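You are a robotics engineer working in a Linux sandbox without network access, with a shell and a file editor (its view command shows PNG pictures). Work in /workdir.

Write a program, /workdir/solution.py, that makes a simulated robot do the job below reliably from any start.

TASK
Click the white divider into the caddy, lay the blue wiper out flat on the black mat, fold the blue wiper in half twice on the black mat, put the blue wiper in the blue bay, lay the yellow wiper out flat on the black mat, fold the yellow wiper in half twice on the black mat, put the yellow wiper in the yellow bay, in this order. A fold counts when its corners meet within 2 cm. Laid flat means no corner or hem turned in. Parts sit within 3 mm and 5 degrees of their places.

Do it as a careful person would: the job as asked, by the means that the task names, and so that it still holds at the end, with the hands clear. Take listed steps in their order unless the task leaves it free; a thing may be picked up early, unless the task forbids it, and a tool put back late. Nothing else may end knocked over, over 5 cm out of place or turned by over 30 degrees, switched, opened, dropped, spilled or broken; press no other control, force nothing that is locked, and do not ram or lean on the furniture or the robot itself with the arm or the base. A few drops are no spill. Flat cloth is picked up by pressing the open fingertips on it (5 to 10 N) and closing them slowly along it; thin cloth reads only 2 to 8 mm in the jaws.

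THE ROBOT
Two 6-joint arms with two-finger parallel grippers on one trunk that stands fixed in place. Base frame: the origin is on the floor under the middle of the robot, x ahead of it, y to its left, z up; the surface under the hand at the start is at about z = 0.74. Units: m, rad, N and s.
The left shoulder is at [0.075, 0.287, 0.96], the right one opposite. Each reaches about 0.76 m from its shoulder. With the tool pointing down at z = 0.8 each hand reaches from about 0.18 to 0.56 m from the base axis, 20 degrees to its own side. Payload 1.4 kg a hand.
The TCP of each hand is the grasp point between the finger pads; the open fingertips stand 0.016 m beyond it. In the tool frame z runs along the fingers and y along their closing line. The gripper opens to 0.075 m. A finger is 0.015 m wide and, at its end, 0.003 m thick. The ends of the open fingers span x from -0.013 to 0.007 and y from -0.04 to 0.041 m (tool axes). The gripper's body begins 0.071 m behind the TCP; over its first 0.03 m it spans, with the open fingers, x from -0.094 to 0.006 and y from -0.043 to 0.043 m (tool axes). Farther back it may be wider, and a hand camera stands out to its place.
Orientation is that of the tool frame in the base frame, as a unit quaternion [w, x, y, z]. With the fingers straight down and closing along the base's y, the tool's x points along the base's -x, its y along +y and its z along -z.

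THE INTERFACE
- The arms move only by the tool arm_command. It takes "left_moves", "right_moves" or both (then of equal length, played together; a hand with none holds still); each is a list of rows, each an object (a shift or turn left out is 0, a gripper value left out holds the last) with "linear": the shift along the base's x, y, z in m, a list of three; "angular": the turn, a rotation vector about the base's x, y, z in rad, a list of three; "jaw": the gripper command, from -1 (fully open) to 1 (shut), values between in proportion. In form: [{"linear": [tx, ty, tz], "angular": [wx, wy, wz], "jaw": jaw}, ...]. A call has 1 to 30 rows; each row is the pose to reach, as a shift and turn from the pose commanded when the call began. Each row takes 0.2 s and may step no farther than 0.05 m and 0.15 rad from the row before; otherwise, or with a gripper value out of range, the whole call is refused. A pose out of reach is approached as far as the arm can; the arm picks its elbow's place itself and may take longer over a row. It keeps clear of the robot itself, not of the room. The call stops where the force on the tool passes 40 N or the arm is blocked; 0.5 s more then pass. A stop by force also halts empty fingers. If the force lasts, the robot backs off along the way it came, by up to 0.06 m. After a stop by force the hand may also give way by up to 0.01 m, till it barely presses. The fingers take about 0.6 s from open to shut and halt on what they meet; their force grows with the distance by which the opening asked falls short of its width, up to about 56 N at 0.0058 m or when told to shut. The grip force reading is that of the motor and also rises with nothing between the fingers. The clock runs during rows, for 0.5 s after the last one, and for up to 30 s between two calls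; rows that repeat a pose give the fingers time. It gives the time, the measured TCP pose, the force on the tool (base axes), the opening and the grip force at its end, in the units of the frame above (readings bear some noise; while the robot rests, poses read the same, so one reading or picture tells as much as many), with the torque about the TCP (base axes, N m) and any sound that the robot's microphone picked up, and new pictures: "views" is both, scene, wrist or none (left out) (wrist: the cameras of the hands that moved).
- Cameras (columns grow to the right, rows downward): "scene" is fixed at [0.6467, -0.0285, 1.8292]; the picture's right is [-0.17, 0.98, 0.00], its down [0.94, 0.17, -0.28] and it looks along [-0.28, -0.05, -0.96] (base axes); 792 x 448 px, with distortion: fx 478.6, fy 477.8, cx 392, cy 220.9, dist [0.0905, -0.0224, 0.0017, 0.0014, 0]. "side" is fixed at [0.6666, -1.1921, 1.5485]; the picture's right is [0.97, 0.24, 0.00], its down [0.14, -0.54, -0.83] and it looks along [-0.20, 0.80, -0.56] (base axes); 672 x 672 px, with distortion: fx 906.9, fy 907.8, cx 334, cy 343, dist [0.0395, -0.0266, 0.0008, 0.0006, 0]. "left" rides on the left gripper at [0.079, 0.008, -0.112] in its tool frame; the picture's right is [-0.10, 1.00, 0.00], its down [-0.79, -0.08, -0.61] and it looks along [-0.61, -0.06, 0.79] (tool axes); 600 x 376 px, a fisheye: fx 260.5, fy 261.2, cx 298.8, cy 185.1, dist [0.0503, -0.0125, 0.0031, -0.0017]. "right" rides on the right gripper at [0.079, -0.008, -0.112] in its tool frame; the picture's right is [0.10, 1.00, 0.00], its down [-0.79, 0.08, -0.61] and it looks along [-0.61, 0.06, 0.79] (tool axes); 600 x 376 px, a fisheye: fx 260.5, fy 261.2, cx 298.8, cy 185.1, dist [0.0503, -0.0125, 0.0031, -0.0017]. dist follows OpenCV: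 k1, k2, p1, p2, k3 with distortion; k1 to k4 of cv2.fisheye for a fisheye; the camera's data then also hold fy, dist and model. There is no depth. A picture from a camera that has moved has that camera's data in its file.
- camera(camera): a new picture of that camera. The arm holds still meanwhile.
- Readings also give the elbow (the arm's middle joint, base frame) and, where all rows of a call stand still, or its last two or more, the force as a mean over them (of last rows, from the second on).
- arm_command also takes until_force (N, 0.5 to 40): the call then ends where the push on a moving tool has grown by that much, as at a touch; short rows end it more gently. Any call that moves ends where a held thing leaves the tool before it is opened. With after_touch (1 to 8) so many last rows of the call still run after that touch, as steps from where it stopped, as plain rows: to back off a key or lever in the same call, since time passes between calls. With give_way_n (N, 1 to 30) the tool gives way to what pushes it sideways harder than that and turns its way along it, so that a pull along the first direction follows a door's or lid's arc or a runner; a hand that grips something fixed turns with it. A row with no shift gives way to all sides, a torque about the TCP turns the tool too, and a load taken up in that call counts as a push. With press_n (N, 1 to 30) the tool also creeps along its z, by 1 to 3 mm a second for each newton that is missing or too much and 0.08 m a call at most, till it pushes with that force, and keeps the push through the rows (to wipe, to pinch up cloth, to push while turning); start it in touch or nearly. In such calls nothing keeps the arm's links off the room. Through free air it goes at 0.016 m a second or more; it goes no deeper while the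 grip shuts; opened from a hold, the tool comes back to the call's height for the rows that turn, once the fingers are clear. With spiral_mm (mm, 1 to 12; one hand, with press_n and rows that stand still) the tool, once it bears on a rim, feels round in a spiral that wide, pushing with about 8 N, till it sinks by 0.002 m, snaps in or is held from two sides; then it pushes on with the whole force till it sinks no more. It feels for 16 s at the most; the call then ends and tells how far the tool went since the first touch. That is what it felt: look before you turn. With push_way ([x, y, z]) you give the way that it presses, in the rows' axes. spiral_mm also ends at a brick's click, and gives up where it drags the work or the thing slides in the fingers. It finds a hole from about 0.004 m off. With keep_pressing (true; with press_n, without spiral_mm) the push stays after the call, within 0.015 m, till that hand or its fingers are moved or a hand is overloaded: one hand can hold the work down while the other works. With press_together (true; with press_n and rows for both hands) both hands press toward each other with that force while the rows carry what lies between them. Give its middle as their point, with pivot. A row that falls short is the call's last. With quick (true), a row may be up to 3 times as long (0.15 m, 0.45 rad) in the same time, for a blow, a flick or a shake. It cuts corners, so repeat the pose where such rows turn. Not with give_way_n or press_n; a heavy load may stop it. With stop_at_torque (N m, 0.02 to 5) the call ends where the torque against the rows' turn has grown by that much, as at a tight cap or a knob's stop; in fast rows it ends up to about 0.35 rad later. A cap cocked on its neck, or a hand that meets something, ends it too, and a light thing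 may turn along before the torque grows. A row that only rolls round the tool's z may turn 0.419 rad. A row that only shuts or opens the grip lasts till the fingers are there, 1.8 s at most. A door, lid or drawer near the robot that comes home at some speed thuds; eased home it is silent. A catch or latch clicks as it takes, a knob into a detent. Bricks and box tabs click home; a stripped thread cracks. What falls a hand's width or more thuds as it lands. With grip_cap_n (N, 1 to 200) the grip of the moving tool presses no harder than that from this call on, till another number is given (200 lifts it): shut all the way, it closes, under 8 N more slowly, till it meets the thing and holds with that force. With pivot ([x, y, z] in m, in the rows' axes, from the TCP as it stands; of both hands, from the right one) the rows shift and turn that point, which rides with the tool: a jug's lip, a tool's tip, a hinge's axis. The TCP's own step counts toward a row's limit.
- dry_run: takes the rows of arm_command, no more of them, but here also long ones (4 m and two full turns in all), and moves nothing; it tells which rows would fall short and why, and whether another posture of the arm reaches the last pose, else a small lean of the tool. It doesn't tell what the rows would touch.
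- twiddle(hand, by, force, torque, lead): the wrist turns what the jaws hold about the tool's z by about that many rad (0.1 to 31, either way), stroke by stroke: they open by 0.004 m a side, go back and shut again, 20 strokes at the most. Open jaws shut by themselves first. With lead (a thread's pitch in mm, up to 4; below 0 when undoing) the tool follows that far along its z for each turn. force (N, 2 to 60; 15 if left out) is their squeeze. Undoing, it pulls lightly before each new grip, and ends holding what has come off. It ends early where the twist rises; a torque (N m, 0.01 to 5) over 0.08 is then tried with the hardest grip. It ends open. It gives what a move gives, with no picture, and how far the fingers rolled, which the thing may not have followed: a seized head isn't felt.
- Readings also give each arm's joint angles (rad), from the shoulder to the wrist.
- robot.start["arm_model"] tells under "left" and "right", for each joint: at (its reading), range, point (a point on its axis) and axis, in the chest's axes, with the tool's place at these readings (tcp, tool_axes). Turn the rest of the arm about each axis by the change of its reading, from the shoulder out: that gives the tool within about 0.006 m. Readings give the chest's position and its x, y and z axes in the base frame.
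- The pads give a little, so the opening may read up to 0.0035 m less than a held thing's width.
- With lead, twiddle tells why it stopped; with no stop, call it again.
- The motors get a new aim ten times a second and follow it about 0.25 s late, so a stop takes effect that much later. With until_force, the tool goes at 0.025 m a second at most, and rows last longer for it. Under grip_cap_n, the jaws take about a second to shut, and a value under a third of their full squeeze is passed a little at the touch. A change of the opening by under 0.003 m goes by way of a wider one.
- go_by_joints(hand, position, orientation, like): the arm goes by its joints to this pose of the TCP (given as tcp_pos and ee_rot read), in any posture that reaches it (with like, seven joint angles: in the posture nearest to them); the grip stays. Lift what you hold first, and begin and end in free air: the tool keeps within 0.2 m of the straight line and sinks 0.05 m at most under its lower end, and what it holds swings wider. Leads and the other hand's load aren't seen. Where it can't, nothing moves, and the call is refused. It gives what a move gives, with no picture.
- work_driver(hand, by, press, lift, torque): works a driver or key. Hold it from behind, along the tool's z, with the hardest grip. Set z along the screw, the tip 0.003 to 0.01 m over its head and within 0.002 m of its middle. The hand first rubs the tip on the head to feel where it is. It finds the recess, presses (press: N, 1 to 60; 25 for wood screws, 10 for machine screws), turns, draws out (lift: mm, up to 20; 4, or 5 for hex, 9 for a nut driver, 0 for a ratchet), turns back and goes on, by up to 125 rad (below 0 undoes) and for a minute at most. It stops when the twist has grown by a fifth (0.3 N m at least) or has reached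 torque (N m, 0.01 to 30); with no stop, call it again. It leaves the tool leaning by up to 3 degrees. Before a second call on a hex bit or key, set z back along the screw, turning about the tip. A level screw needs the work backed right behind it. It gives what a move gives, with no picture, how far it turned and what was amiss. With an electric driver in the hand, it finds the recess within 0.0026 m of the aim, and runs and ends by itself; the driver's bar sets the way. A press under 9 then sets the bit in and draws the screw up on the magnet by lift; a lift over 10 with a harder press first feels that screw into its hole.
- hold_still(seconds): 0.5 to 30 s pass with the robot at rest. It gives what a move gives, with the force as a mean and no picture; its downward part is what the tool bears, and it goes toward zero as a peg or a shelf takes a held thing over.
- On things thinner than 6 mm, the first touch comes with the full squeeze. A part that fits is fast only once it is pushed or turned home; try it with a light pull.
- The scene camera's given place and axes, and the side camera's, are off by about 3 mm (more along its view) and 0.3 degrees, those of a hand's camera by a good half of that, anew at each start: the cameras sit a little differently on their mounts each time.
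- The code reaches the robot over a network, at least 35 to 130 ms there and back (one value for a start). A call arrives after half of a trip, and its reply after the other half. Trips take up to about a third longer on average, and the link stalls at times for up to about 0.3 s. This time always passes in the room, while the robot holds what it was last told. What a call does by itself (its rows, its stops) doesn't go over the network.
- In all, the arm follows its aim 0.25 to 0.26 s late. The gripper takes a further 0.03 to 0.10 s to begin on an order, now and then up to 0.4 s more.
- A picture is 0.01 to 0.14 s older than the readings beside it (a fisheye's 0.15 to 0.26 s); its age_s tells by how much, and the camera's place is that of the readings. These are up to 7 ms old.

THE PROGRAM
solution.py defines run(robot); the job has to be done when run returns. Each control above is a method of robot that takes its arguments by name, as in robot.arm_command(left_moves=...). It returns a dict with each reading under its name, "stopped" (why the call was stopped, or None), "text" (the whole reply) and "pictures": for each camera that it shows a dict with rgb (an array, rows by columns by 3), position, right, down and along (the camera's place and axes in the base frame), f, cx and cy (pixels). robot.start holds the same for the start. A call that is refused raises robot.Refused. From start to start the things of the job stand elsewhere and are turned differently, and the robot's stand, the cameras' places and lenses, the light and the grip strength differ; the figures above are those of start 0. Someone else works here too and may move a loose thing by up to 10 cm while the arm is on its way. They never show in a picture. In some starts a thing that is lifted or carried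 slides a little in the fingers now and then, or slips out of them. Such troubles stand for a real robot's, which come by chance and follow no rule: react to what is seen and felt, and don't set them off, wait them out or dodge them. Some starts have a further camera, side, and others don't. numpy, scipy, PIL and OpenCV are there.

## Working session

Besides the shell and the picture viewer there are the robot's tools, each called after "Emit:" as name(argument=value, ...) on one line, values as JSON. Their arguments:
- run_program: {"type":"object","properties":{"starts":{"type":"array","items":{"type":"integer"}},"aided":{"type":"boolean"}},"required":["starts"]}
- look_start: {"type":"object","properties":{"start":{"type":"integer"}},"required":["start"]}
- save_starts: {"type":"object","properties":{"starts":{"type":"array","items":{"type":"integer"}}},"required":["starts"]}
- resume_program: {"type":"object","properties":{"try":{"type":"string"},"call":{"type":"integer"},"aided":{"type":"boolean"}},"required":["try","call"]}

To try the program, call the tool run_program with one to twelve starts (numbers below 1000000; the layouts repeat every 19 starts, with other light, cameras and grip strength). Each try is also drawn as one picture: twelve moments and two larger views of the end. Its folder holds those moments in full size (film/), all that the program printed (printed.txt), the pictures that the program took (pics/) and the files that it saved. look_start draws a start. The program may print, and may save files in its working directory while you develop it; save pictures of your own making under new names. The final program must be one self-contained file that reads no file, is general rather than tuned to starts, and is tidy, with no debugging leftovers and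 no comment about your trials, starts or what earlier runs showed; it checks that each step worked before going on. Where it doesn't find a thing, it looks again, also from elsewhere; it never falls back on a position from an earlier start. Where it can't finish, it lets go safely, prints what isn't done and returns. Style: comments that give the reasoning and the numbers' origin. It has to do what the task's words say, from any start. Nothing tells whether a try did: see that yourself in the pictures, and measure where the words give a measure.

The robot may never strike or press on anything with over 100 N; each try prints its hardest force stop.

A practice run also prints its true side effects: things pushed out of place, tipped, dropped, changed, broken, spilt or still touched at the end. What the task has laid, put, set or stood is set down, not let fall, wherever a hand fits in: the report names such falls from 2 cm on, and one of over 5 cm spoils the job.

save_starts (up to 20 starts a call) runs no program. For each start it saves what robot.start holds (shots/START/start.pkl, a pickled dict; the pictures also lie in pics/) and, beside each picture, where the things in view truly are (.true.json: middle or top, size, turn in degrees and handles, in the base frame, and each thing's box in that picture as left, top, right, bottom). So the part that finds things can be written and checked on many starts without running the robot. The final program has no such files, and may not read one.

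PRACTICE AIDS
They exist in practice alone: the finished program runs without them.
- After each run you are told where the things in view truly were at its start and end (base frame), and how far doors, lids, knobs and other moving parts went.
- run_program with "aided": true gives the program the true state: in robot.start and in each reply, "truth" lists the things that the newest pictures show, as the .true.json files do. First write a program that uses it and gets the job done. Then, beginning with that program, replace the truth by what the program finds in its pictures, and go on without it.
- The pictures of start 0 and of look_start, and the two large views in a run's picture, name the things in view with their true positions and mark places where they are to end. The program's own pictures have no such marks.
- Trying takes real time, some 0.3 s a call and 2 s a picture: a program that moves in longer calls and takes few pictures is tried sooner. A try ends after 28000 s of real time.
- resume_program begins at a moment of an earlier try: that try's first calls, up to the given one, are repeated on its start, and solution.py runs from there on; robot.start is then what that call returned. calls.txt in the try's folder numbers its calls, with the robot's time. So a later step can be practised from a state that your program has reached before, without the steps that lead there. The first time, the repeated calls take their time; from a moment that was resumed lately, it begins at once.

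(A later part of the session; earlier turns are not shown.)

```bash
cd /workdir && cat parts/30_arms.py parts/40_bench.py
```

```text
# ----------------------------------------------------------------------------------------------
# The arms. A pose is (place of the fingertips, orientation of the tool).
# ----------------------------------------------------------------------------------------------

HANDS = ("left", "right")
SIDE = {"left": 1, "right": -1}
TIP = np.array([-0.003, 0.0, 0.016])  # middle of the fingers' ends, from the TCP, in tool axes
OPEN = 0.075
POINT_DOWN = Rotation.from_matrix(np.diag([-1.0, 1.0, -1.0]))
# Link lengths and joint ranges, read off robot.start["arm_model"].
SHOULDER_OUT, SHOULDER_Z, UPPER_ARM, FOREARM, WRIST_LINK = 0.02, 0.96, 0.264, 0.2522, 0.074
WRIST_FROM_TCP = np.array([-0.0442, 0.0, -0.1665])
# The hand's camera hangs under a tool that leans outward: at this tilt it clears the table by 2 cm.
LOW_TILT = 38
TRAVEL_Z = TABLE_Z + 0.075  # the divider and a crumpled wiper stand up to 66 mm high


def tool(yaw, tilt=0.0):
    """Fingers down, closing across the heading yaw, their tips leaning that way by tilt."""
    return Rotation.from_euler("ZY", [yaw, -tilt], degrees=True) * POINT_DOWN


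def yaw_and_tilt(turn):
    across, fingers = turn.as_matrix().T[1:]
    yaw = wrap(heading(across) - 90)
    return yaw, np.degrees(np.arctan2(fingers @ toward(yaw), -fingers[2]))


class Hand:
    """One arm's reach, and what its camera has shown about the error of its readings."""

    # The error (rotation vector, shift) is taken as offsets of the six joints, plus the scene
    # camera's own offset, plus a part that changes over a hand's width, plus the gears' play.
    JOINT_SPREAD = np.radians([1.5, 2.5, 3.5, 4.0, 1.5, 2.5]) ** 2
    FRAME_SPREAD = np.diag([0.006] * 3 + [0.006] * 3) ** 2
    LOCAL_SPREAD = np.diag([0.005] * 3 + [0.002] * 3) ** 2
    PLAY_SPREAD = np.diag([0.003] * 3 + [0.0015] * 3) ** 2

    def __init__(self, name, start):
        self.name = name
        self.base = at(start["arm_model"][name]["point"][0], SHOULDER_Z)
        self.sightings, self.weights = [], []

    def posture(self, tip, turn):
        """Inverse kinematics: least room to a joint's end (rad), the joints' axes and places."""
        axes = turn.as_matrix()
        wrist = tip + axes @ (WRIST_FROM_TCP - TIP)
        out = unit(at(wrist - self.base, 0))
        across = np.array([-out[1], out[0], 0.0])
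        pitch = np.arctan2(axes[:, 2] @ out, axes[2, 2]) % (2 * np.pi)
        shoulder = self.base + SHOULDER_OUT * out
        knuckle = wrist - WRIST_LINK * (np.sin(pitch) * out + np.cos(pitch) * UP)
        span = knuckle - shoulder
        cosine = (span @ span - UPPER_ARM ** 2 - FOREARM ** 2) / (2 * UPPER_ARM * FOREARM)
        bend = np.arccos(min(max(cosine, -1), 1))
        lift = np.arctan2(span @ out, span[2]) - np.arctan2(FOREARM * np.sin(bend),
                                                            UPPER_ARM + FOREARM * np.cos(bend))
        elbow = shoulder + UPPER_ARM * (np.sin(lift) * out + np.cos(lift) * UP)
        swing = np.sin(pitch) * UP - np.cos(pitch) * out
        # The elbow reads 0.24 rad when straight; it is kept 0.3 rad short of that singularity.
        room = min(bend - 0.3, 2.814 - bend, 2.059 - lift, 1.535 + lift,
                   1.535 - abs(pitch - lift - bend - 0.24),
                   2.059 - np.arccos(min(max(-axes[:, 0] @ swing, -1), 1)))
        return (room, np.array([UP, across, across, across, swing, axes[:, 2]]),
                np.array([self.base, shoulder, elbow, knuckle, wrist, wrist]))

    def bearing(self, point):
        return heading(point - self.base)

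    def least_tilt(self, tip, yaw, least=0):
        """The least tilt with which the fingertips reach a place, or None."""
        most = min(80, LOW_TILT + 250 * max(tip[2] - TABLE_Z - 0.01, 0))
        error = self.error(tip, tool(yaw, least))
        read_tip, undo = tip - error[3:], Rotation.from_rotvec(-error[:3])
        for tilt in np.arange(min(least, most), most + 1, 2):
            if self.posture(read_tip, undo * tool(yaw, tilt))[0] > 0.13:
                return tilt
        return None

    def pose(self, tip, yaw, least=0):
        tilt = self.least_tilt(tip, yaw, least)
        return tip, tool(yaw, max(least, LOW_TILT) if tilt is None else tilt)

    def _features(self, tip, turn):
        _, axes, places = self.posture(tip, turn)
        jacobian = np.hstack([axes, np.cross(axes, tip - places)]).T
        return jacobian, np.concatenate([tip / 0.12, turn.as_matrix().ravel() / 1.2])

    def _kinship(self, a, b):
        near = np.exp(-0.5 * np.sum((a[1] - b[1]) ** 2))
        return (a[0] * self.JOINT_SPREAD) @ b[0].T + self.FRAME_SPREAD + near * self.LOCAL_SPREAD

    def error(self, tip, turn):
        """The expected error of the readings at a pose (Gaussian process regression)."""
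        if not self.sightings:
            return np.zeros(6)
        here = self._features(tip, turn)
        error = sum(self._kinship(here, s[0]) @ w for s, w in zip(self.sightings, self.weights))
        # The play stays as last seen so long as the hand has hardly moved.
        still = np.exp(-0.5 * np.sum((here[1] - self.sightings[-1][0][1]) ** 2) / 0.6 ** 2)
        return error + still * self.PLAY_SPREAD @ self.weights[-1]

    def learn(self, tip, turn, error, spread):
        self.sightings = self.sightings[-19:] + [(self._features(tip, turn), error, spread)]
        matrix = np.block([[self._kinship(a[0], b[0]) + (a is b) * (a[2] + self.PLAY_SPREAD)
                            for b in self.sightings] for a in self.sightings])
        errors = np.concatenate([s[1] for s in self.sightings])
        self.weights = np.linalg.solve(matrix, errors).reshape(-1, 6)

    def corrected(self, pose, sign):
        """From a read pose to the true one (sign 1), or back (sign -1)."""
        error = sign * self.error(*pose)
        return pose[0] + error[3:], Rotation.from_rotvec(error[:3]) * pose[1]


class Arms:
    """Moves the hands to true poses and gives pictures with true camera places."""

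    def __init__(self, robot):
        self.robot, self.reply = robot, robot.start
        self.hand = {name: Hand(name, robot.start) for name in HANDS}
        self.commanded = {name: self.read(name) for name in HANDS}
        self.landmarks = self.grey_patch = None
        self.tint = {}

    def read(self, name):
        w, x, y, z = self.reply[name + "_ee_rot"]
        turn = Rotation.from_quat([x, y, z, w])
        return self.reply[name + "_tcp_pos"] + turn.apply(TIP), turn

    def where(self, name):
        return self.hand[name].corrected(self.read(name), 1)

    def gap(self, name):
        return self.reply[name + "_finger_gap"]

    def heard(self):
        return self.reply["text"].partition("heard:")[2].partition("\n")[0]

    def push(self, name):
        """How hard the hand bears on what is under it."""
        return self.reply.get(name + "_mean force", self.reply[name + "_force"])[2]

    def play(self, rows, views=None, **options):
        """Play each hand's rows of (fingertips, orientation, opening), given as they are read.

        Tells whether all of them were reached.
        """
        count = len(next(iter(rows.values())))
        if "press_n" in options:
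            options["push_way"] = [0, 0, -1]  # along leaning fingers it would skid
        for first in range(0, count, 30):
            call = dict(options)
            for name in rows:
                tip, turn = self.commanded[name]
                moves = call[name + "_moves"] = []
                for to, to_turn, gap in rows[name][first:first + 30]:
                    shift = to - to_turn.apply(TIP) - tip + turn.apply(TIP)
                    moves.append({"linear": shift.tolist(),
                                  "angular": (to_turn * turn.inv()).as_rotvec().tolist()})
                    if gap is not None:
                        moves[-1]["jaw"] = float(np.clip(1 - 2 * gap / OPEN, -1, 1))
                    self.commanded[name] = to, to_turn
            if views and first + 30 >= count:
                call["views"] = views
            self.reply = self.robot.arm_command(**call)
            short = bool(self.reply["stopped"]) or "out of reach" in self.reply["text"]
            if short or "press_n" in options:
                self.commanded.update({name: self.read(name) for name in rows})
            if short:
                return False
        return True

    def move(self, ways, **options):
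        """Move hands together through true poses: ways holds a pose or a list for each hand."""
        return self.glide({name: [self.hand[name].corrected(pose, -1) for pose in listed(way)]
                           for name, way in ways.items()}, **options)

    def glide(self, ways, speed=0.15, gap=None, rest=0, **options):
        """The same for poses as they are read; rest rows at the end let the arm catch up."""
        rows, last = {name: [] for name in ways}, dict(self.commanded)
        for stage in zip(*map(listed, ways.values())):
            goal = dict(zip(ways, stage))
            shift = {name: goal[name][0] - last[name][0] for name in ways}
            swing = {name: (goal[name][1] * last[name][1].inv()).as_rotvec() for name in ways}
            # A row lasts 0.2 s and may turn 0.15 rad.
            count = max(int(max(norm(shift[name]) / (0.2 * speed), norm(swing[name]) / 0.12))
                        for name in ways) + 1
            for name, share in itertools.product(ways, np.arange(1, count + 1) / count):
                rows[name].append((last[name][0] + share * shift[name],
                                   Rotation.from_rotvec(share * swing[name]) * last[name][1], gap))
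            last = goal
        if options.get("views"):
            rest = max(rest, 3)  # the arm and the picture are each a quarter of a second late
        return self.play({name: r + r[-1:] * rest for name, r in rows.items()}, **options)

    def travel(self, goals, **options):
        """Go to poses through free air, high enough to pass over everything on the bench."""
        ways = {}
        for name, (goal, goal_turn) in goals.items():
            start, turn = self.where(name)
            angles = np.array([yaw_and_tilt(turn), yaw_and_tilt(goal_turn)])
            floor = TRAVEL_Z if norm((goal - start)[:2]) > 0.03 else 0
            tips = np.array([at(p, max(p[2], floor)) for p in (start, goal)])
            ways[name] = [self.hand[name].pose(mix(*tips, share), *mix(*angles, share))
                          for share in (0, 1 / 3, 2 / 3, 1)] + [(goal, goal_turn)]
        done = self.move(ways, speed=0.2, rest=1, **options)
        self.settle(goals)
        return done

    def stay(self, names, gaps, **options):
        """Hold the pose for one row for each opening in gaps (None leaves the fingers be)."""
        return self.play({name: [(*self.commanded[name], gap) for gap in gaps] for name in names},
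                         **options)

    def rise(self, names, height, **options):
        """Lift straight up, leaning the tool only where the reach needs it."""
        poses = {name: self.where(name) for name in names}
        done = self.move({name: self.hand[name].pose(tip + height * UP, *yaw_and_tilt(turn))
                          for name, (tip, turn) in poses.items()}, **options)
        self.settle(names)
        return done

    def settle(self, names):
        """In free air the arm rests where it is told: this sheds what pressing left unknown."""
        self.commanded.update({name: self.read(name) for name in names})

    def picture(self, camera):
        """The picture that came with the last move, or a new one, without its colour cast."""
        cam = self.reply["pictures"].pop(camera, None)
        cam = dict(cam or self.robot.camera(camera=camera)["pictures"][camera])
        cam["clear"] = np.ones(cam["rgb"].shape[:2], bool)
        if camera in HANDS:
            cam["clear"] = clear_of_gripper(cam, *self.read(camera), self.gap(camera))
        if camera not in self.tint and self.grey_patch is not None:
            seen = sample(cam["rgb"] * cam["clear"][..., None], project(cam, self.grey_patch))
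            grey = seen[(seen.min(-1) > 25) & (seen.min(-1) > 0.7 * seen.max(-1))]
            if len(grey) > 400:
                self.tint[camera] = np.float32(grey.mean() / grey.mean(0))
        cam["rgb"] = cam["rgb"] * self.tint.get(camera, np.ones(3, np.float32))
        return cam

    def look(self, name, landmarks=None):
        """A picture of the hand's camera at its true place; the hand learns from it."""
        cam, hand, (tip, turn) = self.picture(name), self.hand[name], self.read(name)
        guess = hand.error(tip, turn)
        edges = (landmarks or self.landmarks)(displaced(cam, guess, tip)["position"])
        # Unseen, the hand may be 6 degrees (30 pixels) off; later, a degree or two.
        angle, shift, reaches = 0.06, 0.012, (30, 20, 10, 5, 3, 3)
        if len(hand.sightings) > 1:
            angle, shift, reaches = 0.015, 0.006, (12, 7, 4, 3)
        error, information, fitted = fit_edges(lambda x: displaced(cam, x, tip), edge_layers(cam),
                                               edges, guess,
                                               np.diag([angle] * 3 + [shift] * 3) ** 2, reaches)
        if len(fitted) >= 35:
            hand.learn(tip, turn, error, np.linalg.inv(information / 2 + np.eye(6) * 100))
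        cam["located"] = len(fitted) >= 100
        if not cam["located"]:
            error = hand.error(tip, turn)
        cam["hand"] = tip + error[3:], Rotation.from_rotvec(error[:3]) * turn
        return displaced(cam, error, tip)


def clear_of_gripper(cam, tip, turn, gap):
    """The pixels of a hand's camera that lie inside its image circle and beside the gripper."""
    g = gap / 2
    # Hulls, in tool axes, that just cover a finger and the gripper's body in the picture.
    finger = np.array([(0.004, g - 0.001, 0.018), (0.004, g + 0.005, 0.018),
                       (0.008, g + 0.013, -0.03), (0.012, g + 0.021, -0.068),
                       (0.004, g + 0.02, -0.082), (-0.055, g - 0.002, -0.068),
                       (0.008, g - 0.001, -0.068)])
    body = [(0.008, s * y, z) for s in (1, -1)
            for y, z in ((0.044, -0.071), (0, -0.071), (0.04, -0.095), (0.03, -0.125))]
    clear = np.zeros(cam["rgb"].shape[:2], np.uint8)
    cv2.circle(clear, (round(cam["cx"]), round(cam["cy"])), clear.shape[1] // 2 - 2, 1, -1)
    for solid in (finger, finger * [1, -1, 1], body):
        pixels = project(cam, tip + turn.apply(solid - TIP))
        cv2.fillConvexPoly(clear, cv2.convexHull(pixels.astype(np.int32)), 0)
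    return clear > 0


# ----------------------------------------------------------------------------------------------
# The rigid things on the bench. Their sizes were measured on the parts themselves.
# ----------------------------------------------------------------------------------------------

MAT_SIZE, MAT_Z = (0.43, 0.40), TABLE_Z + 0.003
CADDY_SIZE, CADDY_FLOOR_Z, CADDY_RIM_Z = (0.374, 0.184), TABLE_Z + 0.004, TABLE_Z + 0.036
LABEL_SIZE, LABEL_Z, BAY_OFFSET = (0.15, 0.15), TABLE_Z + 0.007, 0.096  # one on each bay's floor
BENCH_LOW, BENCH_HIGH = (0.1, -0.85), (1.0, 0.8)  # a little more than the two arms can reach
PARKED = {name: (np.array([0.11, 0.57 * SIDE[name], 0.93]), tool(65 * SIDE[name]))
          for name in HANDS}  # beside the robot, where no arm hides the bench


def seek(view, score, angles):
    """Place, heading and value of the best match of a pattern of rectangles.

    score(mean) gives the pattern's value at each cell, where mean(image, size, ahead, aside)
    is the image's mean over a rectangle that lies so far from the cell in the pattern's axes.
    """
    def mean(image, size, ahead=0.0, aside=0.0):
        cells = int(np.hypot(abs(ahead) + size[0] / 2, abs(aside) + size[1] / 2) / view.pitch) + 1
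        x, y = np.mgrid[-cells:cells + 1, -cells:cells + 1] * view.pitch
        c, s, _ = toward(angle)
        inside = np.minimum(size[0] / 2 - np.abs(c * x + s * y - ahead),
                            size[1] / 2 - np.abs(c * y - s * x - aside))
        kernel = np.clip(inside / view.pitch + 0.5, 0, 1)
        return cv2.filter2D(image.astype(np.float32), -1, kernel / kernel.sum())

    best = (None, None, -np.inf)
    for angle in angles:
        value = score(mean)
        cell = np.unravel_index(value.argmax(), value.shape)
        if value[cell] > best[2]:
            best = (view.points[cell], float(angle), float(value[cell]))
    return best


def largest_blob(mask):
    count, labels, stats, _ = cv2.connectedComponentsWithStats(mask.astype(np.uint8))
    return labels == 1 + stats[1:, cv2.CC_STAT_AREA].argmax() if count > 1 else mask


def morph(mask, operation, cells):
    disc = cv2.getStructuringElement(cv2.MORPH_ELLIPSE, (2 * cells + 1,) * 2)
    return cv2.morphologyEx(mask.astype(np.uint8), operation, disc) > 0


def fit_level(cam, edges, middle, reaches=(6, 4, 3, 2)):
    """How far edges must be shifted and turned about middle to fit, and how many then do."""
    def cam_of(x):
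        return displaced(cam, -np.array([0, 0, x[2], x[0], x[1], 0]), middle + at(x, 0))

    x, _, fitted = fit_edges(cam_of, edge_layers(cam), edges, np.zeros(3),
                             np.diag([0.02, 0.02, 0.1]) ** 2, reaches)
    return at(x, 0), np.degrees(x[2]), fitted


class Bench:
    """Where the table top, the mat and the caddy are."""

    def __init__(self, cam):
        view = TopView(cam, BENCH_LOW, BENCH_HIGH, MAT_Z, 0.005)
        green = largest_blob(morph(greenish(view.rgb, 0.1) & view.seen, cv2.MORPH_OPEN, 2))
        if green.sum() * view.pitch ** 2 < 0.1:
            raise Trouble("the table top is not in view")
        dark = (view.rgb.max(-1) < 0.65 * np.median(view.rgb[green, 1])) & view.seen
        rim = np.add(MAT_SIZE, 0.1)
        middle, angle, _ = seek(view, lambda mean: mean(dark, MAT_SIZE) + 2 * mean(green, rim)
                                - 2 * mean(green, MAT_SIZE), range(-90, 90, 3))
        shift, turn, fitted = fit_level(cam, self._mat_edges(middle, angle), middle)
        if len(fitted) < 80:  # of about 200 points round the mat
            raise Trouble("the mat is not in view")
        self.mat, self.mat_angle = middle + shift, angle + turn
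        self.mat_outline = rectangle(self.mat, *MAT_SIZE, self.mat_angle)
        self.table, table_edges = self._table(cam, view.points[green])
        self.fixed_edges = np.vstack([self._mat_edges(self.mat, self.mat_angle), *table_edges])
        self.caddy = self.caddy_angle = None

    @staticmethod
    def _mat_edges(middle, angle):
        return edge_points(rectangle(middle, *MAT_SIZE, angle), False, GREEN_EDGE, 0.008)

    @staticmethod
    def _table(cam, green_points):
        """The table top's outline, and those stretches of its sides that show clearly."""
        middle, size, angle = cv2.minAreaRect(green_points[:, :2].astype(np.float32))
        outline = rectangle(at(middle, TABLE_Z), *size, angle)
        edges, sides = edge_points(outline, True, GREEN_EDGE, 0.015), []
        for quarter in range(4):
            side = edges[edges[:, 3:6] @ toward(angle + 90 * quarter) > 0.9]
            pivot = side[:, :3].mean(0)
            shift, turn, fitted = fit_level(cam, side, pivot)
            spin = Rotation.from_euler("z", turn, degrees=True)
            side[:, :3] = pivot + shift + spin.apply(side[:, :3] - pivot)
            if len(fitted) >= 20:
                sides.append(side[fitted.min():fitted.max() + 1])
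        return outline, sides

    @staticmethod
    def caddy_edges(middle, angle, eye):
        """The caddy's outline and its labels' borders, so far as the walls let eye see them."""
        middle = at(middle, LABEL_Z)
        walls = edge_points(rectangle(middle, *CADDY_SIZE, angle), False, GREEN_EDGE, 0.008)
        from_outside = ((eye - walls[:, :3]) * walls[:, 3:6]).sum(1) > 0
        walls[:, 2] = np.where(from_outside, TABLE_Z, CADDY_RIM_Z)
        labels = np.vstack([edge_points(rectangle(middle + s * BAY_OFFSET * toward(angle),
                                                  *LABEL_SIZE, angle), True, LABEL_EDGE, 0.005)
                            for s in (1, -1)])
        at_rim = mix(labels[:, :3], eye, (CADDY_RIM_Z - LABEL_Z) / (eye[2] - LABEL_Z))
        in_sight = depth_inside(rectangle(middle, *CADDY_SIZE, angle), at_rim) > 0.007
        return np.vstack([walls, labels[in_sight]])

    def find_caddy(self, cam):
        """The caddy is a frame of dark walls round two labels; it heads to the yellow one."""
        view = TopView(cam, BENCH_LOW, BENCH_HIGH, mix(TABLE_Z, CADDY_RIM_Z, 0.5), 0.005)
        light = np.log(view.rgb.max(-1) + 20)
        light[~view.seen] = np.median(light[view.seen])
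        length, width = CADDY_SIZE

        def frame(mean):
            def wall(size, ahead, aside):
                inner, on, outer = (mean(light, size, ahead + d * np.sign(ahead),
                                         aside + d * np.sign(aside)) for d in (-0.04, -0.004, 0.02))
                return np.clip(np.minimum(inner, outer) - on, 0, 0.5)
            return sum(wall((0.008, 0.12), s * length / 2, 0) + wall((0.3, 0.008), 0, s * width / 2)
                       for s in (1, -1)) / 2

        middle, angle, value = seek(view, frame, range(-90, 90, 3))
        if value < 0.6:  # four plain walls give 1
            raise Trouble("the caddy is not in view")
        middle = at(middle, CADDY_FLOOR_Z)
        shift, turn, _ = fit_level(cam, self.caddy_edges(middle, angle, cam["position"]), middle)
        middle, angle = middle + shift, angle + turn
        warmth = (view.rgb[..., 0] - view.rgb[..., 2]) * np.sign((view.points - middle)
                                                                 @ toward(angle))
        if warmth[depth_inside(rectangle(middle, *CADDY_SIZE, angle), view.points) > 0].sum() < 0:
            angle = wrap(angle + 180)
        self.caddy, self.caddy_angle = middle, angle

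    def caddy_outline(self):
        return rectangle(self.caddy, *CADDY_SIZE, self.caddy_angle)

    def bay(self, colour):
        return self.caddy + toward(self.caddy_angle) * BAY_OFFSET * (-1 if colour == "blue" else 1)

    def ground(self, point):
        return MAT_Z if depth_inside(self.mat_outline, point) > 0 else TABLE_Z

    def caddy_landmarks(self, eye):
        return self.caddy_edges(self.caddy, self.caddy_angle, eye)

    def landmarks(self, eye):
        return np.vstack([self.fixed_edges, self.caddy_landmarks(eye)])


class Workplace:
    """The arms together with what they know of the bench."""

    def __init__(self, robot):
        self.arms = Arms(robot)
        self.bench = Bench(self.overview())
        self.arms.grey_patch = TopView.grid(self.bench.mat - 0.14, self.bench.mat + 0.14, MAT_Z,
                                            0.005)
        cam = self.overview()  # now without its colour cast
        self.bench = Bench(cam)
        self.bench.find_caddy(cam)
        self.arms.landmarks = self.bench.landmarks

    def park(self, names=HANDS, views=None):
        away = {name: PARKED[name] for name in names
                if norm(self.arms.where(name)[0] - PARKED[name][0]) > 0.05}
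        if away:
            self.arms.travel(away, views=views)

    def overview(self):
        self.park(views="scene")
        return self.arms.picture("scene")

    def viewpoints(self, name):
        """Pictures in which to seek a thing: the scene camera's, then a hand's from high up."""
        yield self.overview()
        for yaw in (0, -45 * SIDE[name], 30 * SIDE[name]):
            tip = at(self.arms.hand[name].base + 0.3 * toward(yaw), TABLE_Z + 0.2)
            self.arms.travel({name: (tip, tool(yaw))}, gap=OPEN, views="wrist")
            yield self.arms.look(name)
```

```bash
cd /workdir && cat dev.py; cat lg; cat sn.py
```

```text
"""Development layer: loads the parts, logs to log.txt, keeps the truth."""
import glob, time, os, re, builtins, pickle, traceback
for _f in sorted(glob.glob('/workdir/parts/*.py')): exec(compile(open(_f).read(),_f,'exec'))
A=np.array
np.set_printoptions(suppress=True,linewidth=200,precision=4)
_log=None
def print(*a):
    global _log
    if _log is None: _log=open('log.txt','w')
    builtins.print(*a,file=_log,flush=True)
TRUTH={}
class Spy:
    def __init__(s,robot): s.r=robot; s.start=robot.start; s.Refused=robot.Refused; s.n=0; s.t=robot.start.get('t',0); s.keep(robot.start)
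    def keep(s,r):
        for x in r.get('truth',[]): TRUTH[x['name']]=x
    def __getattr__(s,name):
        def f(**kw):
            t0=time.time(); r=getattr(s.r,name)(**kw); s.n+=1; s.keep(r)
            if name=='arm_command':
                who='/'.join(x.name for x in traceback.extract_stack()[:-1] if x.name not in('play','g','<module>','_run_code','_run_module_as_main','run','move'))[-26:]
                o=''
                for h in HANDS:
                    if h+'_moves' in kw: o+=' | %s %s F%s gap %.1f g%.0f'%(h[0],r[h+'_tcp_pos'],r.get(h+'_mean force',r[h+'_force']),r[h+'_finger_gap']*1e3,r[h+'_grasp_force'])
                print('#%d %s t%.0f(+%.1f)'%(s.n,who,r['t'],r['t']-s.t)+o); s.t=r['t']
                for l in r['text'].split('\n'):
                    if not l.startswith(('t:','left_','right_','chest','left joints','right joints','stops so far')): print('      >>',l[:170])
            return r
        return f
_learn=Hand.learn
def learn(s,tip,turn,e,sp):
    g=s.error(tip,turn); _learn(s,tip,turn,e,sp); n=s.error(tip,turn)
    print('   look',s.name[0],np.degrees(n[:3]).round(1),(n[3:]*1e3).round(1),'change',np.degrees(n[:3]-g[:3]).round(1),((n-g)[3:]*1e3).round(1),'sd %.1f'%(np.sqrt(np.diag(sp)[3:].max())*1e3))
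Hand.learn=learn
def guard(f):
    def g(robot):
        try: f(Spy(robot))
        except Exception: print(traceback.format_exc()); builtins.print('EXC')
    return g
def seed(): return int(re.search(r'start(\d+)',os.getcwd()).group(1))
def own(name): return A(TRUTH[name+' wiper']['own_corners'])
def show(n):
    t=TRUTH.get(n+' wiper')
    if t: print('   TRUTH',n,t['own_corners'],t['lies_open'],t['top_z'])
_n=[0]
def save(im,label=''):
    im=np.ascontiguousarray(np.clip(im,0,255).astype(np.uint8)); cv2.putText(im,label,(4,im.shape[0]-6),0,0.45,(255,255,255),1)
    _n[0]+=1; cv2.imwrite('s%03d.png'%_n[0],im[:,:,::-1]); print('SNAP',_n[0],label)
def snap(c,name,label='',mid=None,r=(0.27,0.3),res=0.0016):
    m=A(TRUTH['black mat']['top'] if mid is None else mid)
    v=TopView(c,m[:2]-r,m[:2]+r,0.744,res); im=np.clip(v.rgb,0,255).astype(np.uint8)
    for i,p in enumerate(own(name)):
        q=tuple(np.round(v.cell(p)).astype(int)); cv2.circle(im,q,2,(255,0,0),-1); cv2.putText(im,str(i),q,0,0.45,(255,255,255),1)
    save(im,label); show(name)
def tipview(c,label=''): save(cv2.resize(c['rgb'][60:240,190:410],None,fx=1.5,fy=1.5,interpolation=cv2.INTER_CUBIC),label)
def true_arms(robot):
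    if 'arm_model' not in robot.start: robot.start['arm_model']=pickle.load(open('/workdir/shots/%d/start.pkl'%(seed()%19),'rb'))['arm_model']
    a=Arms(robot)
    if 'black mat' not in TRUTH: a.picture('scene')
    m=A(TRUTH['black mat']['top']); k=at(TRUTH['wiper caddy']['centre'],0.744)
    a.landmarks=lambda eye:np.vstack([edge_points(rectangle(m,.43,.4,0),False,0,0.008),edge_points(rectangle(m+[.107,-.024,-.003],.714,1.192,0),True,0,0.015)]+[edge_points(rectangle(k+[s*.095,0,0],.151,.152,0),True,1,0.005) for s in(1,-1)])
    return a,m
def d_park(a,names=HANDS):
    a.move({n:(A([0.18,0.53*SIDE[n],0.93]),tool(45*SIDE[n])) for n in names},speed=0.2,views='scene'); a.settle(names); return a.picture('scene')
def d_mask(f,name):
    v=(f[...,2]-f[...,0])/(f[...,2]+f[...,0]+20); return v>0.25 if name=='blue' else v<-0.38
def d_inward(c,name,p,r=0.03):
    v=TopView(c,p[:2]-r,p[:2]+r,p[2],0.001); d=v.points[d_mask(v.rgb,name)]-p; return heading(d[norm(d,axis=1)<r].mean(0))
def d_spot(p,diag,yaw,gap,m=0.01):
    y=toward(yaw+90); return A(p)+sum(e*(m+gap/2*abs(y@e)) for e in(toward(diag+45),toward(diag-45)))
def d_yaw(a,h,pts,cands):
    def cost(y):
        c=0
        for p,turn in pts:
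            t=a.hand[h].least_tilt(p,y+turn); c+=1000 if t is None else t+0.1*abs(wrap(y+turn-a.hand[h].bearing(p)))
        return c
    return min(cands,key=cost)
def d_line(a,h,p,q,y0,y1,n=5,t0=0,t1=0): return [a.hand[h].pose(mix(p,q,k/n),mix(y0,y1,k/n),mix(t0,t1,k/n)) for k in range(1,n+1)]
def d_pinch(a,G,gap,F=7,n=3,pics=False,hover=0.07):
    """G: hand -> (tip on the surface, yaw[, tilt])"""
    P={h:a.hand[h].pose(*g) for h,g in G.items()}
    a.move({h:a.hand[h].pose(p+hover*UP,*yaw_and_tilt(R)) for h,(p,R) in P.items()},gap=gap,rest=1,views='wrist'); a.settle(P); [a.look(h) for h in P]
    a.move({h:[(p+.015*UP,R),(p+.002*UP,R)] for h,(p,R) in P.items()},speed=0.06)
    a.stay(P,[None]*5,press_n=F,views='wrist' if pics else None)
    if pics: [tipview(a.picture(h),'press %d'%(gap*1e3)) for h in P]
    a.stay(P,list(np.linspace(gap,0,n+1)[1:]),press_n=F,views='wrist' if pics else None)
    if pics: [tipview(a.picture(h),'shut %.1f'%(a.gap(h)*1e3)) for h in P]
def must(ok):
    if not ok: raise Trouble('short')
def d_down(a,P,gap,F,hover=0.07):
    must(a.move({h:a.hand[h].pose(p+hover*UP,*yaw_and_tilt(R)) for h,(p,R) in P.items()},gap=gap,rest=1,views='wrist')); a.settle(P); [a.look(h) for h in P]
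    for h in P: P[h]=a.hand[h].pose(P[h][0],*yaw_and_tilt(P[h][1]))
    must(a.move({h:[(p+.015*UP,R),(p+.002*UP,R)] for h,(p,R) in P.items()},speed=0.06))
    a.stay(P,[None]*4,press_n=F)
def d_slide(a,G,F=3,gap=0.01):
    """G: hand -> (point, yaw, shift)"""
    P={h:a.hand[h].pose(at(g[0],0.744),g[1]) for h,g in G.items()}
    d_down(a,P,gap,F)
    a.move({h:(a.where(h)[0]+G[h][2],a.where(h)[1]) for h in G},speed=0.04,press_n=F); a.rise(G,0.07)
def d_shut(a,names,gap,F=7,shift=None,n=4):
    if shift is None: a.stay(names,[gap/2,0,0],press_n=F)
    else: a.play({h:[(a.commanded[h][0]+shift[h]*min(k/n,1),a.commanded[h][1],gap*max(1-k/n,0)) for k in range(1,n+3)] for h in names},press_n=F)
def d_fold1(a,name,yaw0,gap,mg=0.014,tilt=36,H=0.8,zend=0.008,over=0.0):
    C=own(name); C=C[np.argsort([heading(p-C.mean(0)) for p in C])] # near-right, far-right, far-left, near-left
    u=unit(at(C[1]+C[2]-C[0]-C[3],0)); v=np.cross(UP,u); mid=at(C.mean(0),0.744); P={}; sh={}; inner={}
    for h,i in(('left',2),('right',1)):
        s=SIDE[h]; yaw=heading(u)-yaw0*s; p=at(d_spot(C[i],heading(-u-s*v),yaw,gap,mg),0.744); P[h]=a.hand[h].pose(p,yaw)
        y=toward(yaw+90); y=y*np.sign(y@(-u-1.01*s*v)); sh[h]=y*gap/2; inner[h]=p+sh[h]
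    d_down(a,P,gap,7); d_shut(a,HANDS,gap,shift={h:sh[h]*0.6 for h in HANDS}); print('TEST gaps',a.gap('left'),a.gap('right'))
    W={h:[] for h in HANDS}
    for h in HANDS:
        d=(inner[h]-mid)@u; base=inner[h]-d*u+SIDE[h]*v*0.006; y,t=yaw_and_tilt(P[h][1])
        for k in range(1,9):
            th=np.pi*k/8; W[h].append(a.hand[h].pose(base+u*(d*np.cos(th)-over*k/8)+UP*(H*d*np.sin(th)+zend*k/8),y,mix(t,tilt,k/8)))
    must(a.move({h:W[h][:4] for h in W},speed=0.1,views='wrist')); [save(a.picture(h)['rgb'][:260,100:500]) for h in HANDS]
    must(a.move({h:W[h][4:] for h in W},speed=0.1,rest=1,views='both')); [tipview(a.picture(h)) for h in HANDS]; sideview(a,name)
    return u,v,{h:W[h][-1] for h in W}
def sideview(a,name,r=130):
    c=a.picture('side'); u,v=project(c,own(name).mean(0)).astype(int); save(cv2.resize(c['rgb'][max(v-r,0):v+r//2,max(u-r,0):u+r],None,fx=1.5,fy=1.5)); show(name)
def d_frame(name):
    C=own(name); C=C[np.argsort([heading(p-C.mean(0)) for p in C])]
    u=unit(at(C[1]+C[2]-C[0]-C[3],0)); return C,u,np.cross(UP,u),at(C.mean(0),0.744)
def d_laydown(a,E,way,L,name,pics=True,clear=0.02,drag=0.02,zend=0.004):
    """E: hand -> end pose on the surface"""
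    def seq(*ws): return {h:[a.hand[h].pose(p-way*s+UP*z,*yaw_and_tilt(R)) for s,z in ws] for h,(p,R) in E.items()}
    must(a.move(seq((L+drag,L+clear)),speed=0.08,rest=4,views='wrist' if pics else None))
    if pics: [save(a.picture(h)['rgb'][:260,150:450]) for h in E]; sideview(a,name)
    must(a.move(seq((L+drag-0.02,L-0.01),(drag,0.012),(0,zend)),speed=0.07,views='wrist' if pics else None))
    if pics: [save(a.picture(h)['rgb'][:260,100:500]) for h in E]; show(name)
def spread(name,l=''):
    C=own(name); print('TEST',l,'spread %.0f'%(max(norm((p-q)[:2]) for p in C for q in C)*1e3),((C-C[0])*1e3).round().astype(int).tolist(),'top',TRUTH[name+' wiper']['top_z'])
def d_fold2(a,name,back=0.07,gap=0.07,F=8,hold=0.008,way=-1,zend=0.006,h='right',tilt=0,roll=0,drag=0.02):
    C=own(name); C=C[np.argsort(C[:,1])]; r,l=C[:2].mean(0),C[2:].mean(0); v=unit(at(l-r,0)); u=np.cross(v,UP); C=own(name)
    sg=np.sign(((l+r)/2-A(TRUTH[name+' wiper']['centre']))@u)
    p=at((l+r)/2-sg*u*back,0.746); P={h:a.hand[h].pose(p,heading(u),tilt)}
    d_down(a,P,gap,F); a.stay(P,[gap*2/3,gap/3,hold,hold],press_n=F,views='wrist'); save(a.picture(h)['rgb'][:260,150:450],'%g %g %.1f'%(back,F,a.gap(h)*1e3))
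    print('TEST',back,gap,F,'gap',a.gap(h),a.reply[h+'_grasp_force'],'moved',((own(name)-C)@v*1e3).round())
    L=0.1425-gap/2+0.005; a.rise(P,L+0.025,speed=0.08)
    e=p+way*v*0.05; d_laydown(a,{h:(e,P[h][1])},way*v,L,name,clear=0.025,zend=zend,drag=drag); spread(name,'laid')
    return e,u,v,P[h][1]
def d_strip(name):
    """centre, unit along the strip, unit from crease to hems"""
    C=own(name); j=1+np.argmin(norm(C[1:]-C[0],axis=1)); p=(C[0]+C[j])/2; q=(C.sum(0)-C[0]-C[j])/2
    v=unit(at(p-q,0)); u=np.cross(v,UP); u=u*np.sign(((p+q)/2-A(TRUTH[name+' wiper']['centre']))@u)
    return at((p+q)/2-u*0.07,0.746),v,u
def pairs(name,l=''):
    C=own(name); j=1+np.argmin(norm(C[1:]-C[0],axis=1)); k=[i for i in(1,2,3) if i!=j]; print('TEST',l,'pairs',((C[0]-C[j])*1e3).round(),((C[k[0]]-C[k[1]])*1e3).round(),'top',TRUTH[name+' wiper']['top_z'])
def d_turn(a,name,to,ang,F=3):
    c,v,u=d_strip(name); v=v*np.sign(v[1]); R=lambda k:Rotation.from_euler('z',ang*k,degrees=True)
    pos=lambda h,k: mix(c,at(to,0.746),k)+R(k).apply(SIDE[h]*v*0.115)
    yaw={h:a.hand[h].bearing(pos(h,0.5))-ang/2 for h in HANDS}
    P={h:a.hand[h].pose(pos(h,0),yaw[h],10) for h in HANDS}; d_down(a,P,0.03,F)
    dz={h:a.where(h)[0][2]-0.746 for h in HANDS}
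    a.move({h:[a.hand[h].pose(pos(h,k)+dz[h]*UP,yaw[h]+ang*k,10) for k in np.arange(1,7)/6] for h in HANDS},speed=0.06,press_n=F); a.rise(HANDS,0.07)
def d_fold2b(a,name,gap=0.05,hold=0.007,F=8,mg=0.014,tilt=26,way=-1,taut=0.004,zend=0.006,drag=0.02):
    c,v,u=d_strip(name); u=u*np.sign(u[1]); v=v*np.sign(v[0]); C=own(name)
    def see(l): save(np.hstack([a.picture(h)['rgb'][5:235,225:375]*1.5 for h in HANDS]),l); print('TEST',l,a.gap('left'),a.gap('right'),a.reply['left_grasp_force'],a.reply['right_grasp_force'],own(name)[:,2],((own(name)-C)@v*1e3).round())
    P={h:a.hand[h].pose(c+SIDE[h]*u*(0.07-mg),heading(-SIDE[h]*u),tilt) for h in HANDS}
    d_down(a,P,gap,F); a.stay(HANDS,[gap*0.7,0.02],press_n=F,views='wrist'); see('20'); a.stay(HANDS,[hold,hold],press_n=F,views='wrist'); see('shut')
    L=0.1425-gap/2+0.005
    def go(z,d=0,dy=0): return {h:(p+UP*z+d*v+SIDE[h]*u*dy,R) for h,(p,R) in P.items()}
    a.move({h:[go(0.02)[h],go(L+0.025,0,taut)[h]] for h in HANDS},speed=0.08,rest=3,views='wrist'); see('up')
    d_laydown(a,go(0,way*0.05,taut),way*v,L,name,pics=False,clear=0.025,zend=zend,drag=drag); sideview(a,name); spread(name,'laid')
    return go(zend,way*0.05,taut),way*v
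def d_lay2(a,E,way,L,roll=0,drag=0.02,zend=0.006,clear=0.03,zdrag=0.014):
    ax=np.cross(UP,way)
    def seq(*ws): return {h:[(p-way*s+UP*z,Rotation.from_rotvec(ax*np.radians(r))*R) for s,z,r in ws] for h,(p,R) in E.items()}
    must(a.move(seq((L+drag,L+clear,0)),speed=0.1,rest=4,views='wrist')); print('TEST hang',own('blue')[:,2])
    must(a.move(seq((L+drag-0.02,L-0.01,roll*0.2),(drag,zdrag,roll),(0,zend,roll)),speed=0.07,views='wrist'))
def d_foldE(a,name,gap=0.04,hold=0.004,F=12,mg=0.016,me=0.014,tilt=22,taut=0.002,roll=0,x0=0.36):
    c,v,u=d_strip(name); u=u*np.sign(u[1]); v=v*np.sign(v[0]); C=own(name); held=np.argsort(C@v)[:2]; free=np.argsort(C@v)[2:]
    def see(l,w=100): save(np.hstack([a.picture(h)['rgb'][40:250,300-w:300+w]*1.4 for h in HANDS]),l); print('TEST',l,a.gap('left'),a.gap('right'),a.reply['left_grasp_force'],a.reply['right_grasp_force'],own(name).tolist())
    p0=c-v*(0.14-me-gap/2)
    P={h:a.hand[h].pose(p0+SIDE[h]*u*(0.07-mg),heading(-SIDE[h]*u),tilt) for h in HANDS}
    d_down(a,P,gap,F); a.stay(HANDS,[gap*0.7,gap*0.35,hold,hold],press_n=F,views='wrist'); see('shut')
    L=0.285-me-gap
    def go(*ws): return {h:[(p+UP*z+(x-p0[0])*v+SIDE[h]*u*taut,Rotation.from_rotvec(u*np.radians(r))*R) for x,z,r in ws] for h,(p,R) in P.items()}
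    must(a.move(go((p0[0],0.02,0),(x0+0.04,L*0.7,0),(x0-0.03,L+0.035,0)),speed=0.1,rest=4,views='wrist')); see('hang')
    must(a.move(go((x0-0.02,L,0),(x0+0.14,L-0.125,0)),speed=0.07,rest=2,views='wrist')); see('half',200,['right'])
    e=own(name)[free].mean(0); xe=p0[0]+(e-p0)@v+me+gap; du=(e-p0)@u+0.07; print('TEST xe',xe,du)
    P={h:(p+du*u,R) for h,(p,R) in P.items()}
    must(a.move(go((xe+0.04,L-0.145,roll/2),(xe+0.005,0.04,roll),(xe-0.004,0.025,roll)),speed=0.06,rest=2,views='wrist')); see('over',200)
    must(a.move(go((xe,0.008,roll)),speed=0.04,rest=2,views='wrist')); see('down',200)
    a.stay(HANDS,[0.015,0.03,0.04,0.05],views='wrist'); see('open',200)
    a.rise(HANDS,0.06,speed=0.06,views='wrist'); see('off',200); spread(name,'free')
def runno(): return int(re.search(r'(\d+)_start',os.getcwd()).group(1))
def d_foldA(a,name,gap=0.072,hold=0.004,holdc=0.003,F=12,mg=0.024,tilt=28,taut=0.0,off=0.0,sg=1,n=3,x0=0.41,free=True):
    c,v,u=d_strip(name); u=u*np.sign(u[1]); v=v*np.sign(v[0]); C=own(name)
    def see(l,w=70): save(np.hstack([a.picture(h)['rgb'][5:235,300-w:300+w]*1.4 for h in HANDS]),l); print('TEST',l,a.gap('left'),a.gap('right'),a.reply['left_grasp_force'],a.reply['right_grasp_force'],own(name)[:,2],((own(name)-C)@v*1e3).round(),((own(name)-C)@u*1e3).round())
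    P={h:a.hand[h].pose(c+v*off+SIDE[h]*u*(0.07-mg),heading(-SIDE[h]*u),tilt) for h in HANDS}
    d_down(a,P,gap,F); a.stay(HANDS,list(np.linspace(gap,0.02,n+1)[1:]),press_n=F,views='wrist'); see('20')
    a.play({h:[(*a.commanded[h],g)]*2 for h,g in(('left',holdc),('right',hold))},press_n=F,views='wrist'); see('shut')
    def go(*ws): return {h:[(p+UP*z+(x-c[0])*v+SIDE[h]*u*taut,R) for x,z in ws] for h,(p,R) in P.items()}
    for k in range(2):
        if a.move(go((c[0],0.03),(c[0],0.15),(x0-sg*0.09,0.155)),speed=0.08,rest=4,views='wrist'): break
    see('hang')
    a.move(go((x0-sg*0.09,0.135),(x0+sg*0.08,0.012),(x0+sg*0.09,0.006)),speed=0.07,views='wrist'); spread(name,'laid'); save(a.picture('right')['rgb'][60:260,60:540]*1.3)
    if not free: return
    a.move({h:(a.where(h)[0]+0.006*UP,a.where(h)[1]) for h in HANDS},gap=0.03,rest=2)
    a.move({h:(a.where(h)[0]+0.05*UP+0.02*sg*v+SIDE[h]*u*0.03,a.where(h)[1]) for h in HANDS},speed=0.06,rest=2,views='wrist'); spread(name,'free'); save(a.picture('right')['rgb'][40:240,100:500]*1.3)
def d_plough(a,h,pin,out,gap,F=14,roll=2,hold=0.002,n=5,share=0.9,yaw=None,more=0,tilt=0):
    """pin: where the pinning finger stands; out: heading to the other finger"""
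    o=toward(out); b=a.hand[h].bearing(pin)
    if yaw is None: yaw=min((out+90,out-90),key=lambda y:abs(wrap(y-b)))
    p=at(pin,0.745)+o*gap/2+(toward(yaw)*0.007+UP*0.003)*(tilt>5); R=Rotation.from_rotvec(np.cross(UP,o)*np.radians(roll))*tool(yaw,tilt)
    must(a.move({h:(p+0.07*UP,R)},gap=gap,rest=1,views='wrist')); a.settle([h]); a.look(h)
    must(a.move({h:[(p+.015*UP,R),(p+.002*UP,R)]},speed=0.06)); a.stay([h],[None]*4,press_n=F)
    q,S=a.commanded[h]
    a.play({h:[(q-share*o*(gap-g)/2,lean(S,out,more*(1-g/gap)**2),g) for g in list(np.linspace(gap,hold,n+1)[1:])+[hold]]},press_n=F,views='wrist'); tipview(a.picture(h),'shut %.1f %.0f'%(a.gap(h)*1e3,a.reply[h+'_grasp_force']))
    return yaw
def lean(R,to,deg): return Rotation.from_rotvec(np.cross(UP,toward(to))*np.radians(deg))*R  # the wrist goes toward the heading
def d_held(a,h,name,l=''):
    C=own(name); p=a.where(h)[0]; i=np.sort(np.argsort(norm(C-p,axis=1))[:2]); print('TEST',l,h,'gap %.1f f %.0f'%(a.gap(h)*1e3,a.reply[h+'_grasp_force']),i,((C[i]-p)*1e3).round().tolist())
def d_foldC(a,name,lw=180,bite=0.024,out=0.014,mg=0.015,xfree=0.53,zrel=0.018,tl=45,t2=(30,18),flip=0,hold=0.002,over=0.012,F=14):
    c,v,u=d_strip(name); u=u*np.sign(u[1]); v=v*np.sign(v[0]); C=own(name); held=np.argsort(C@v)[:2]; free=np.argsort(C@v)[2:]; gap=bite+out; H=heading(v); K=at(C[held].mean(0),0.745)
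    def see(l,w=100,hs=HANDS): save(np.hstack([a.picture(h)['rgb'][30:260,300-w:300+w]*1.4 for h in hs]),l); print('TEST',l,a.gap('left'),a.gap('right'),a.reply['left_grasp_force'],a.reply['right_grasp_force'],own(name).tolist())
    K2=K; pr=K+v*bite+u*0.016; yr=d_plough(a,'right',pr,H+180,gap,hold=hold,F=F)
    a.move({'right':(pr+0.003*UP,lean(tool(yr),H-90,t2[1]))},views='wrist'); pairs(name,'right'); d_held(a,'right',name)
    pl=K+v*bite+u*(0.14-mg); yl=d_plough(a,'left',pl,H+180,gap,hold=0.001,F=8,tilt=tl); pairs(name,'left')
    P={'left':(pl,lean(tool(yl),H+90,t2[0])),'right':(pr,lean(tool(yr),H-90,t2[1]))}
    def go(*ws): return {h:[(p+UP*z+(x-pr[0])*v,lean(R,180,t)) for x,z,t in ws] for h,(p,R) in P.items()}
    L=0.285-bite; xc=xfree-0.1425; r=0.1425-bite
    must(a.move(go((pr[0],0.02,0),(0.36,0.36+L+0.07-xfree,10),(xc,r+0.015,0)),speed=0.07,rest=2,views='wrist')); a.settle(HANDS); [a.look(h) for h in HANDS]; see('half',200,['right'])
    e=own(name)[free].mean(0); xe=pr[0]+(e-pr)@v-bite+over; du=(e-K2)@u; print('TEST xe',xe,du)
    P={h:(p+du*u,R) for h,(p,R) in P.items()}
    must(a.move(go((xe-0.01,0.04,flip),(xe,zrel,flip)),speed=0.06,rest=2,views='wrist')); see('down',150,['right'])
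    o={'left':v if lw==180 else u,'right':v}
    a.play({h:[(a.commanded[h][0]+o[h]*g/2,a.commanded[h][1],g) for g in(0.015,0.03,0.045,0.045)] for h in HANDS},views='wrist'); tipview(a.picture('right'),'open')
    a.move({h:(a.where(h)[0]+0.06*UP+0.03*SIDE[h]*u,a.where(h)[1]) for h in HANDS},speed=0.06,views='wrist'); tipview(a.picture('right'),'off'); spread(name,'free'); d_park(a); sideview(a,name)
def tdiv(l=''):
    D=TRUTH['white divider']; K=TRUTH['wiper caddy']; print('TEST',l,'div-caddy',((A(D['centre'])-K['centre'])*1e3).round(),D['yaw'],D['tilt'],D['foot_top_z'],'caddy',K['centre'],K['yaw'])
def fix_start(robot):
    if 'arm_model' not in robot.start: robot.start['arm_model']=pickle.load(open('/workdir/shots/%d/start.pkl'%(seed()%19),'rb'))['arm_model']
def keep(c,label):
    _n[0]+=1; pickle.dump((dict(c,rgb=np.clip(c['rgb'],0,255).astype(np.uint8)),dict(TRUTH)),open('k%03d_%s.pkl'%(_n[0],label),'wb'))
def sideat(a,p,r=110,k=1.5,l=''):
    c=a.picture('side'); u,v=project(c,p).astype(int); save(cv2.resize(c['rgb'][max(v-r,0):v+r*3//4,max(u-r,0):u+r],None,fx=k,fy=k),l)
def d_tow(a,name,bay,pin,yaw,zc=0.812,tilt=0):
    h='right'; W=[(at(pin,0.76),tool(yaw,tilt))]; tail=pin-toward(yaw-90)*0.08; p=pin.copy(); stage=at(bay,0)+[0,0.17,0]
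    while p[1]>bay[1]+0.13:
        p=p+unit([np.clip((bay[0]-p[0])*12,-1,1),-1,0])*0.02; d=unit(at(p-tail,0)); tail=p-d*0.08
        W.append((at(p,np.interp(p[1]-bay[1],[0.13,0.2],[zc,0.76])),tool(wrap(heading(d)+90),tilt)))
    for k in range(2):
        if a.move({h:W},speed=0.07,views='wrist'): break
    spread(name,'at wall'); sideat(a,p)
    R=tool(0,tilt); a.move({h:(at(bay,zc)+[0,0.03,0],R)},speed=0.06,views='wrist'); a.look(h); spread(name,'over'); sideat(a,bay+[0,0.05,0])
    a.move({h:[(at(bay,0.78)+[0,-0.03,0],R),(at(bay,0.757)+[0,-0.055,0],R)]},speed=0.05,views='wrist'); spread(name,'down'); sideat(a,bay)
    a.play({h:[(a.commanded[h][0],a.commanded[h][1],g) for g in(0.02,0.03,0.04,0.04)]}); spread(name,'open')
    a.rise([h],0.08,speed=0.06,views='wrist'); spread(name,'free'); save(a.picture(h)['rgb'][:260,100:500]); sideat(a,bay); show(name)
#!/bin/bash
# lg run [height] : sheet + short log
cd /workdir; date +%T; python3 sn.py 1950 ${2:-260} "runs/$1*/s*.png"; cat runs/$1*/log.txt | grep -E "${3:-TRUTH|>>|Trouble|Error|TEST|line }" | cut -c1-170 | head -${4:-40}; for d in runs/$1*; do tail -1 $d/calls.txt; done
import sys,glob,os,re
from lib0 import *
# sn.py ncols height patterns : flow layout of snapshots
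n=int(sys.argv[1]); H=int(sys.argv[2]); rows=[[]]; w=0
for p in sys.argv[3:]:
    last=None
    for f in sorted(glob.glob(p),key=lambda f:[int(x) for x in re.findall(r'\d+',f)]):
        im=cv2.imread(f); k=H/im.shape[0]; im=cv2.resize(im,(int(im.shape[1]*k),H),interpolation=cv2.INTER_AREA if k<1 else cv2.INTER_CUBIC)
        cv2.putText(im,re.search(r'start(\d+)',f).group(1)+' '+os.path.basename(f)[:-4],(3,14),0,0.45,(60,60,255),1)
        if w+im.shape[1]>n: rows.append([]); w=0
        rows[-1].append(im); w+=im.shape[1]
rows=[np.hstack(r) for r in rows if r] or [np.zeros((8,8,3),np.uint8)]; W=max(r.shape[1] for r in rows)
cv2.imwrite('/workdir/tmp/a.png',np.vstack([np.pad(r,((0,0),(0,W-r.shape[1]),(0,0))) for r in rows]))
```

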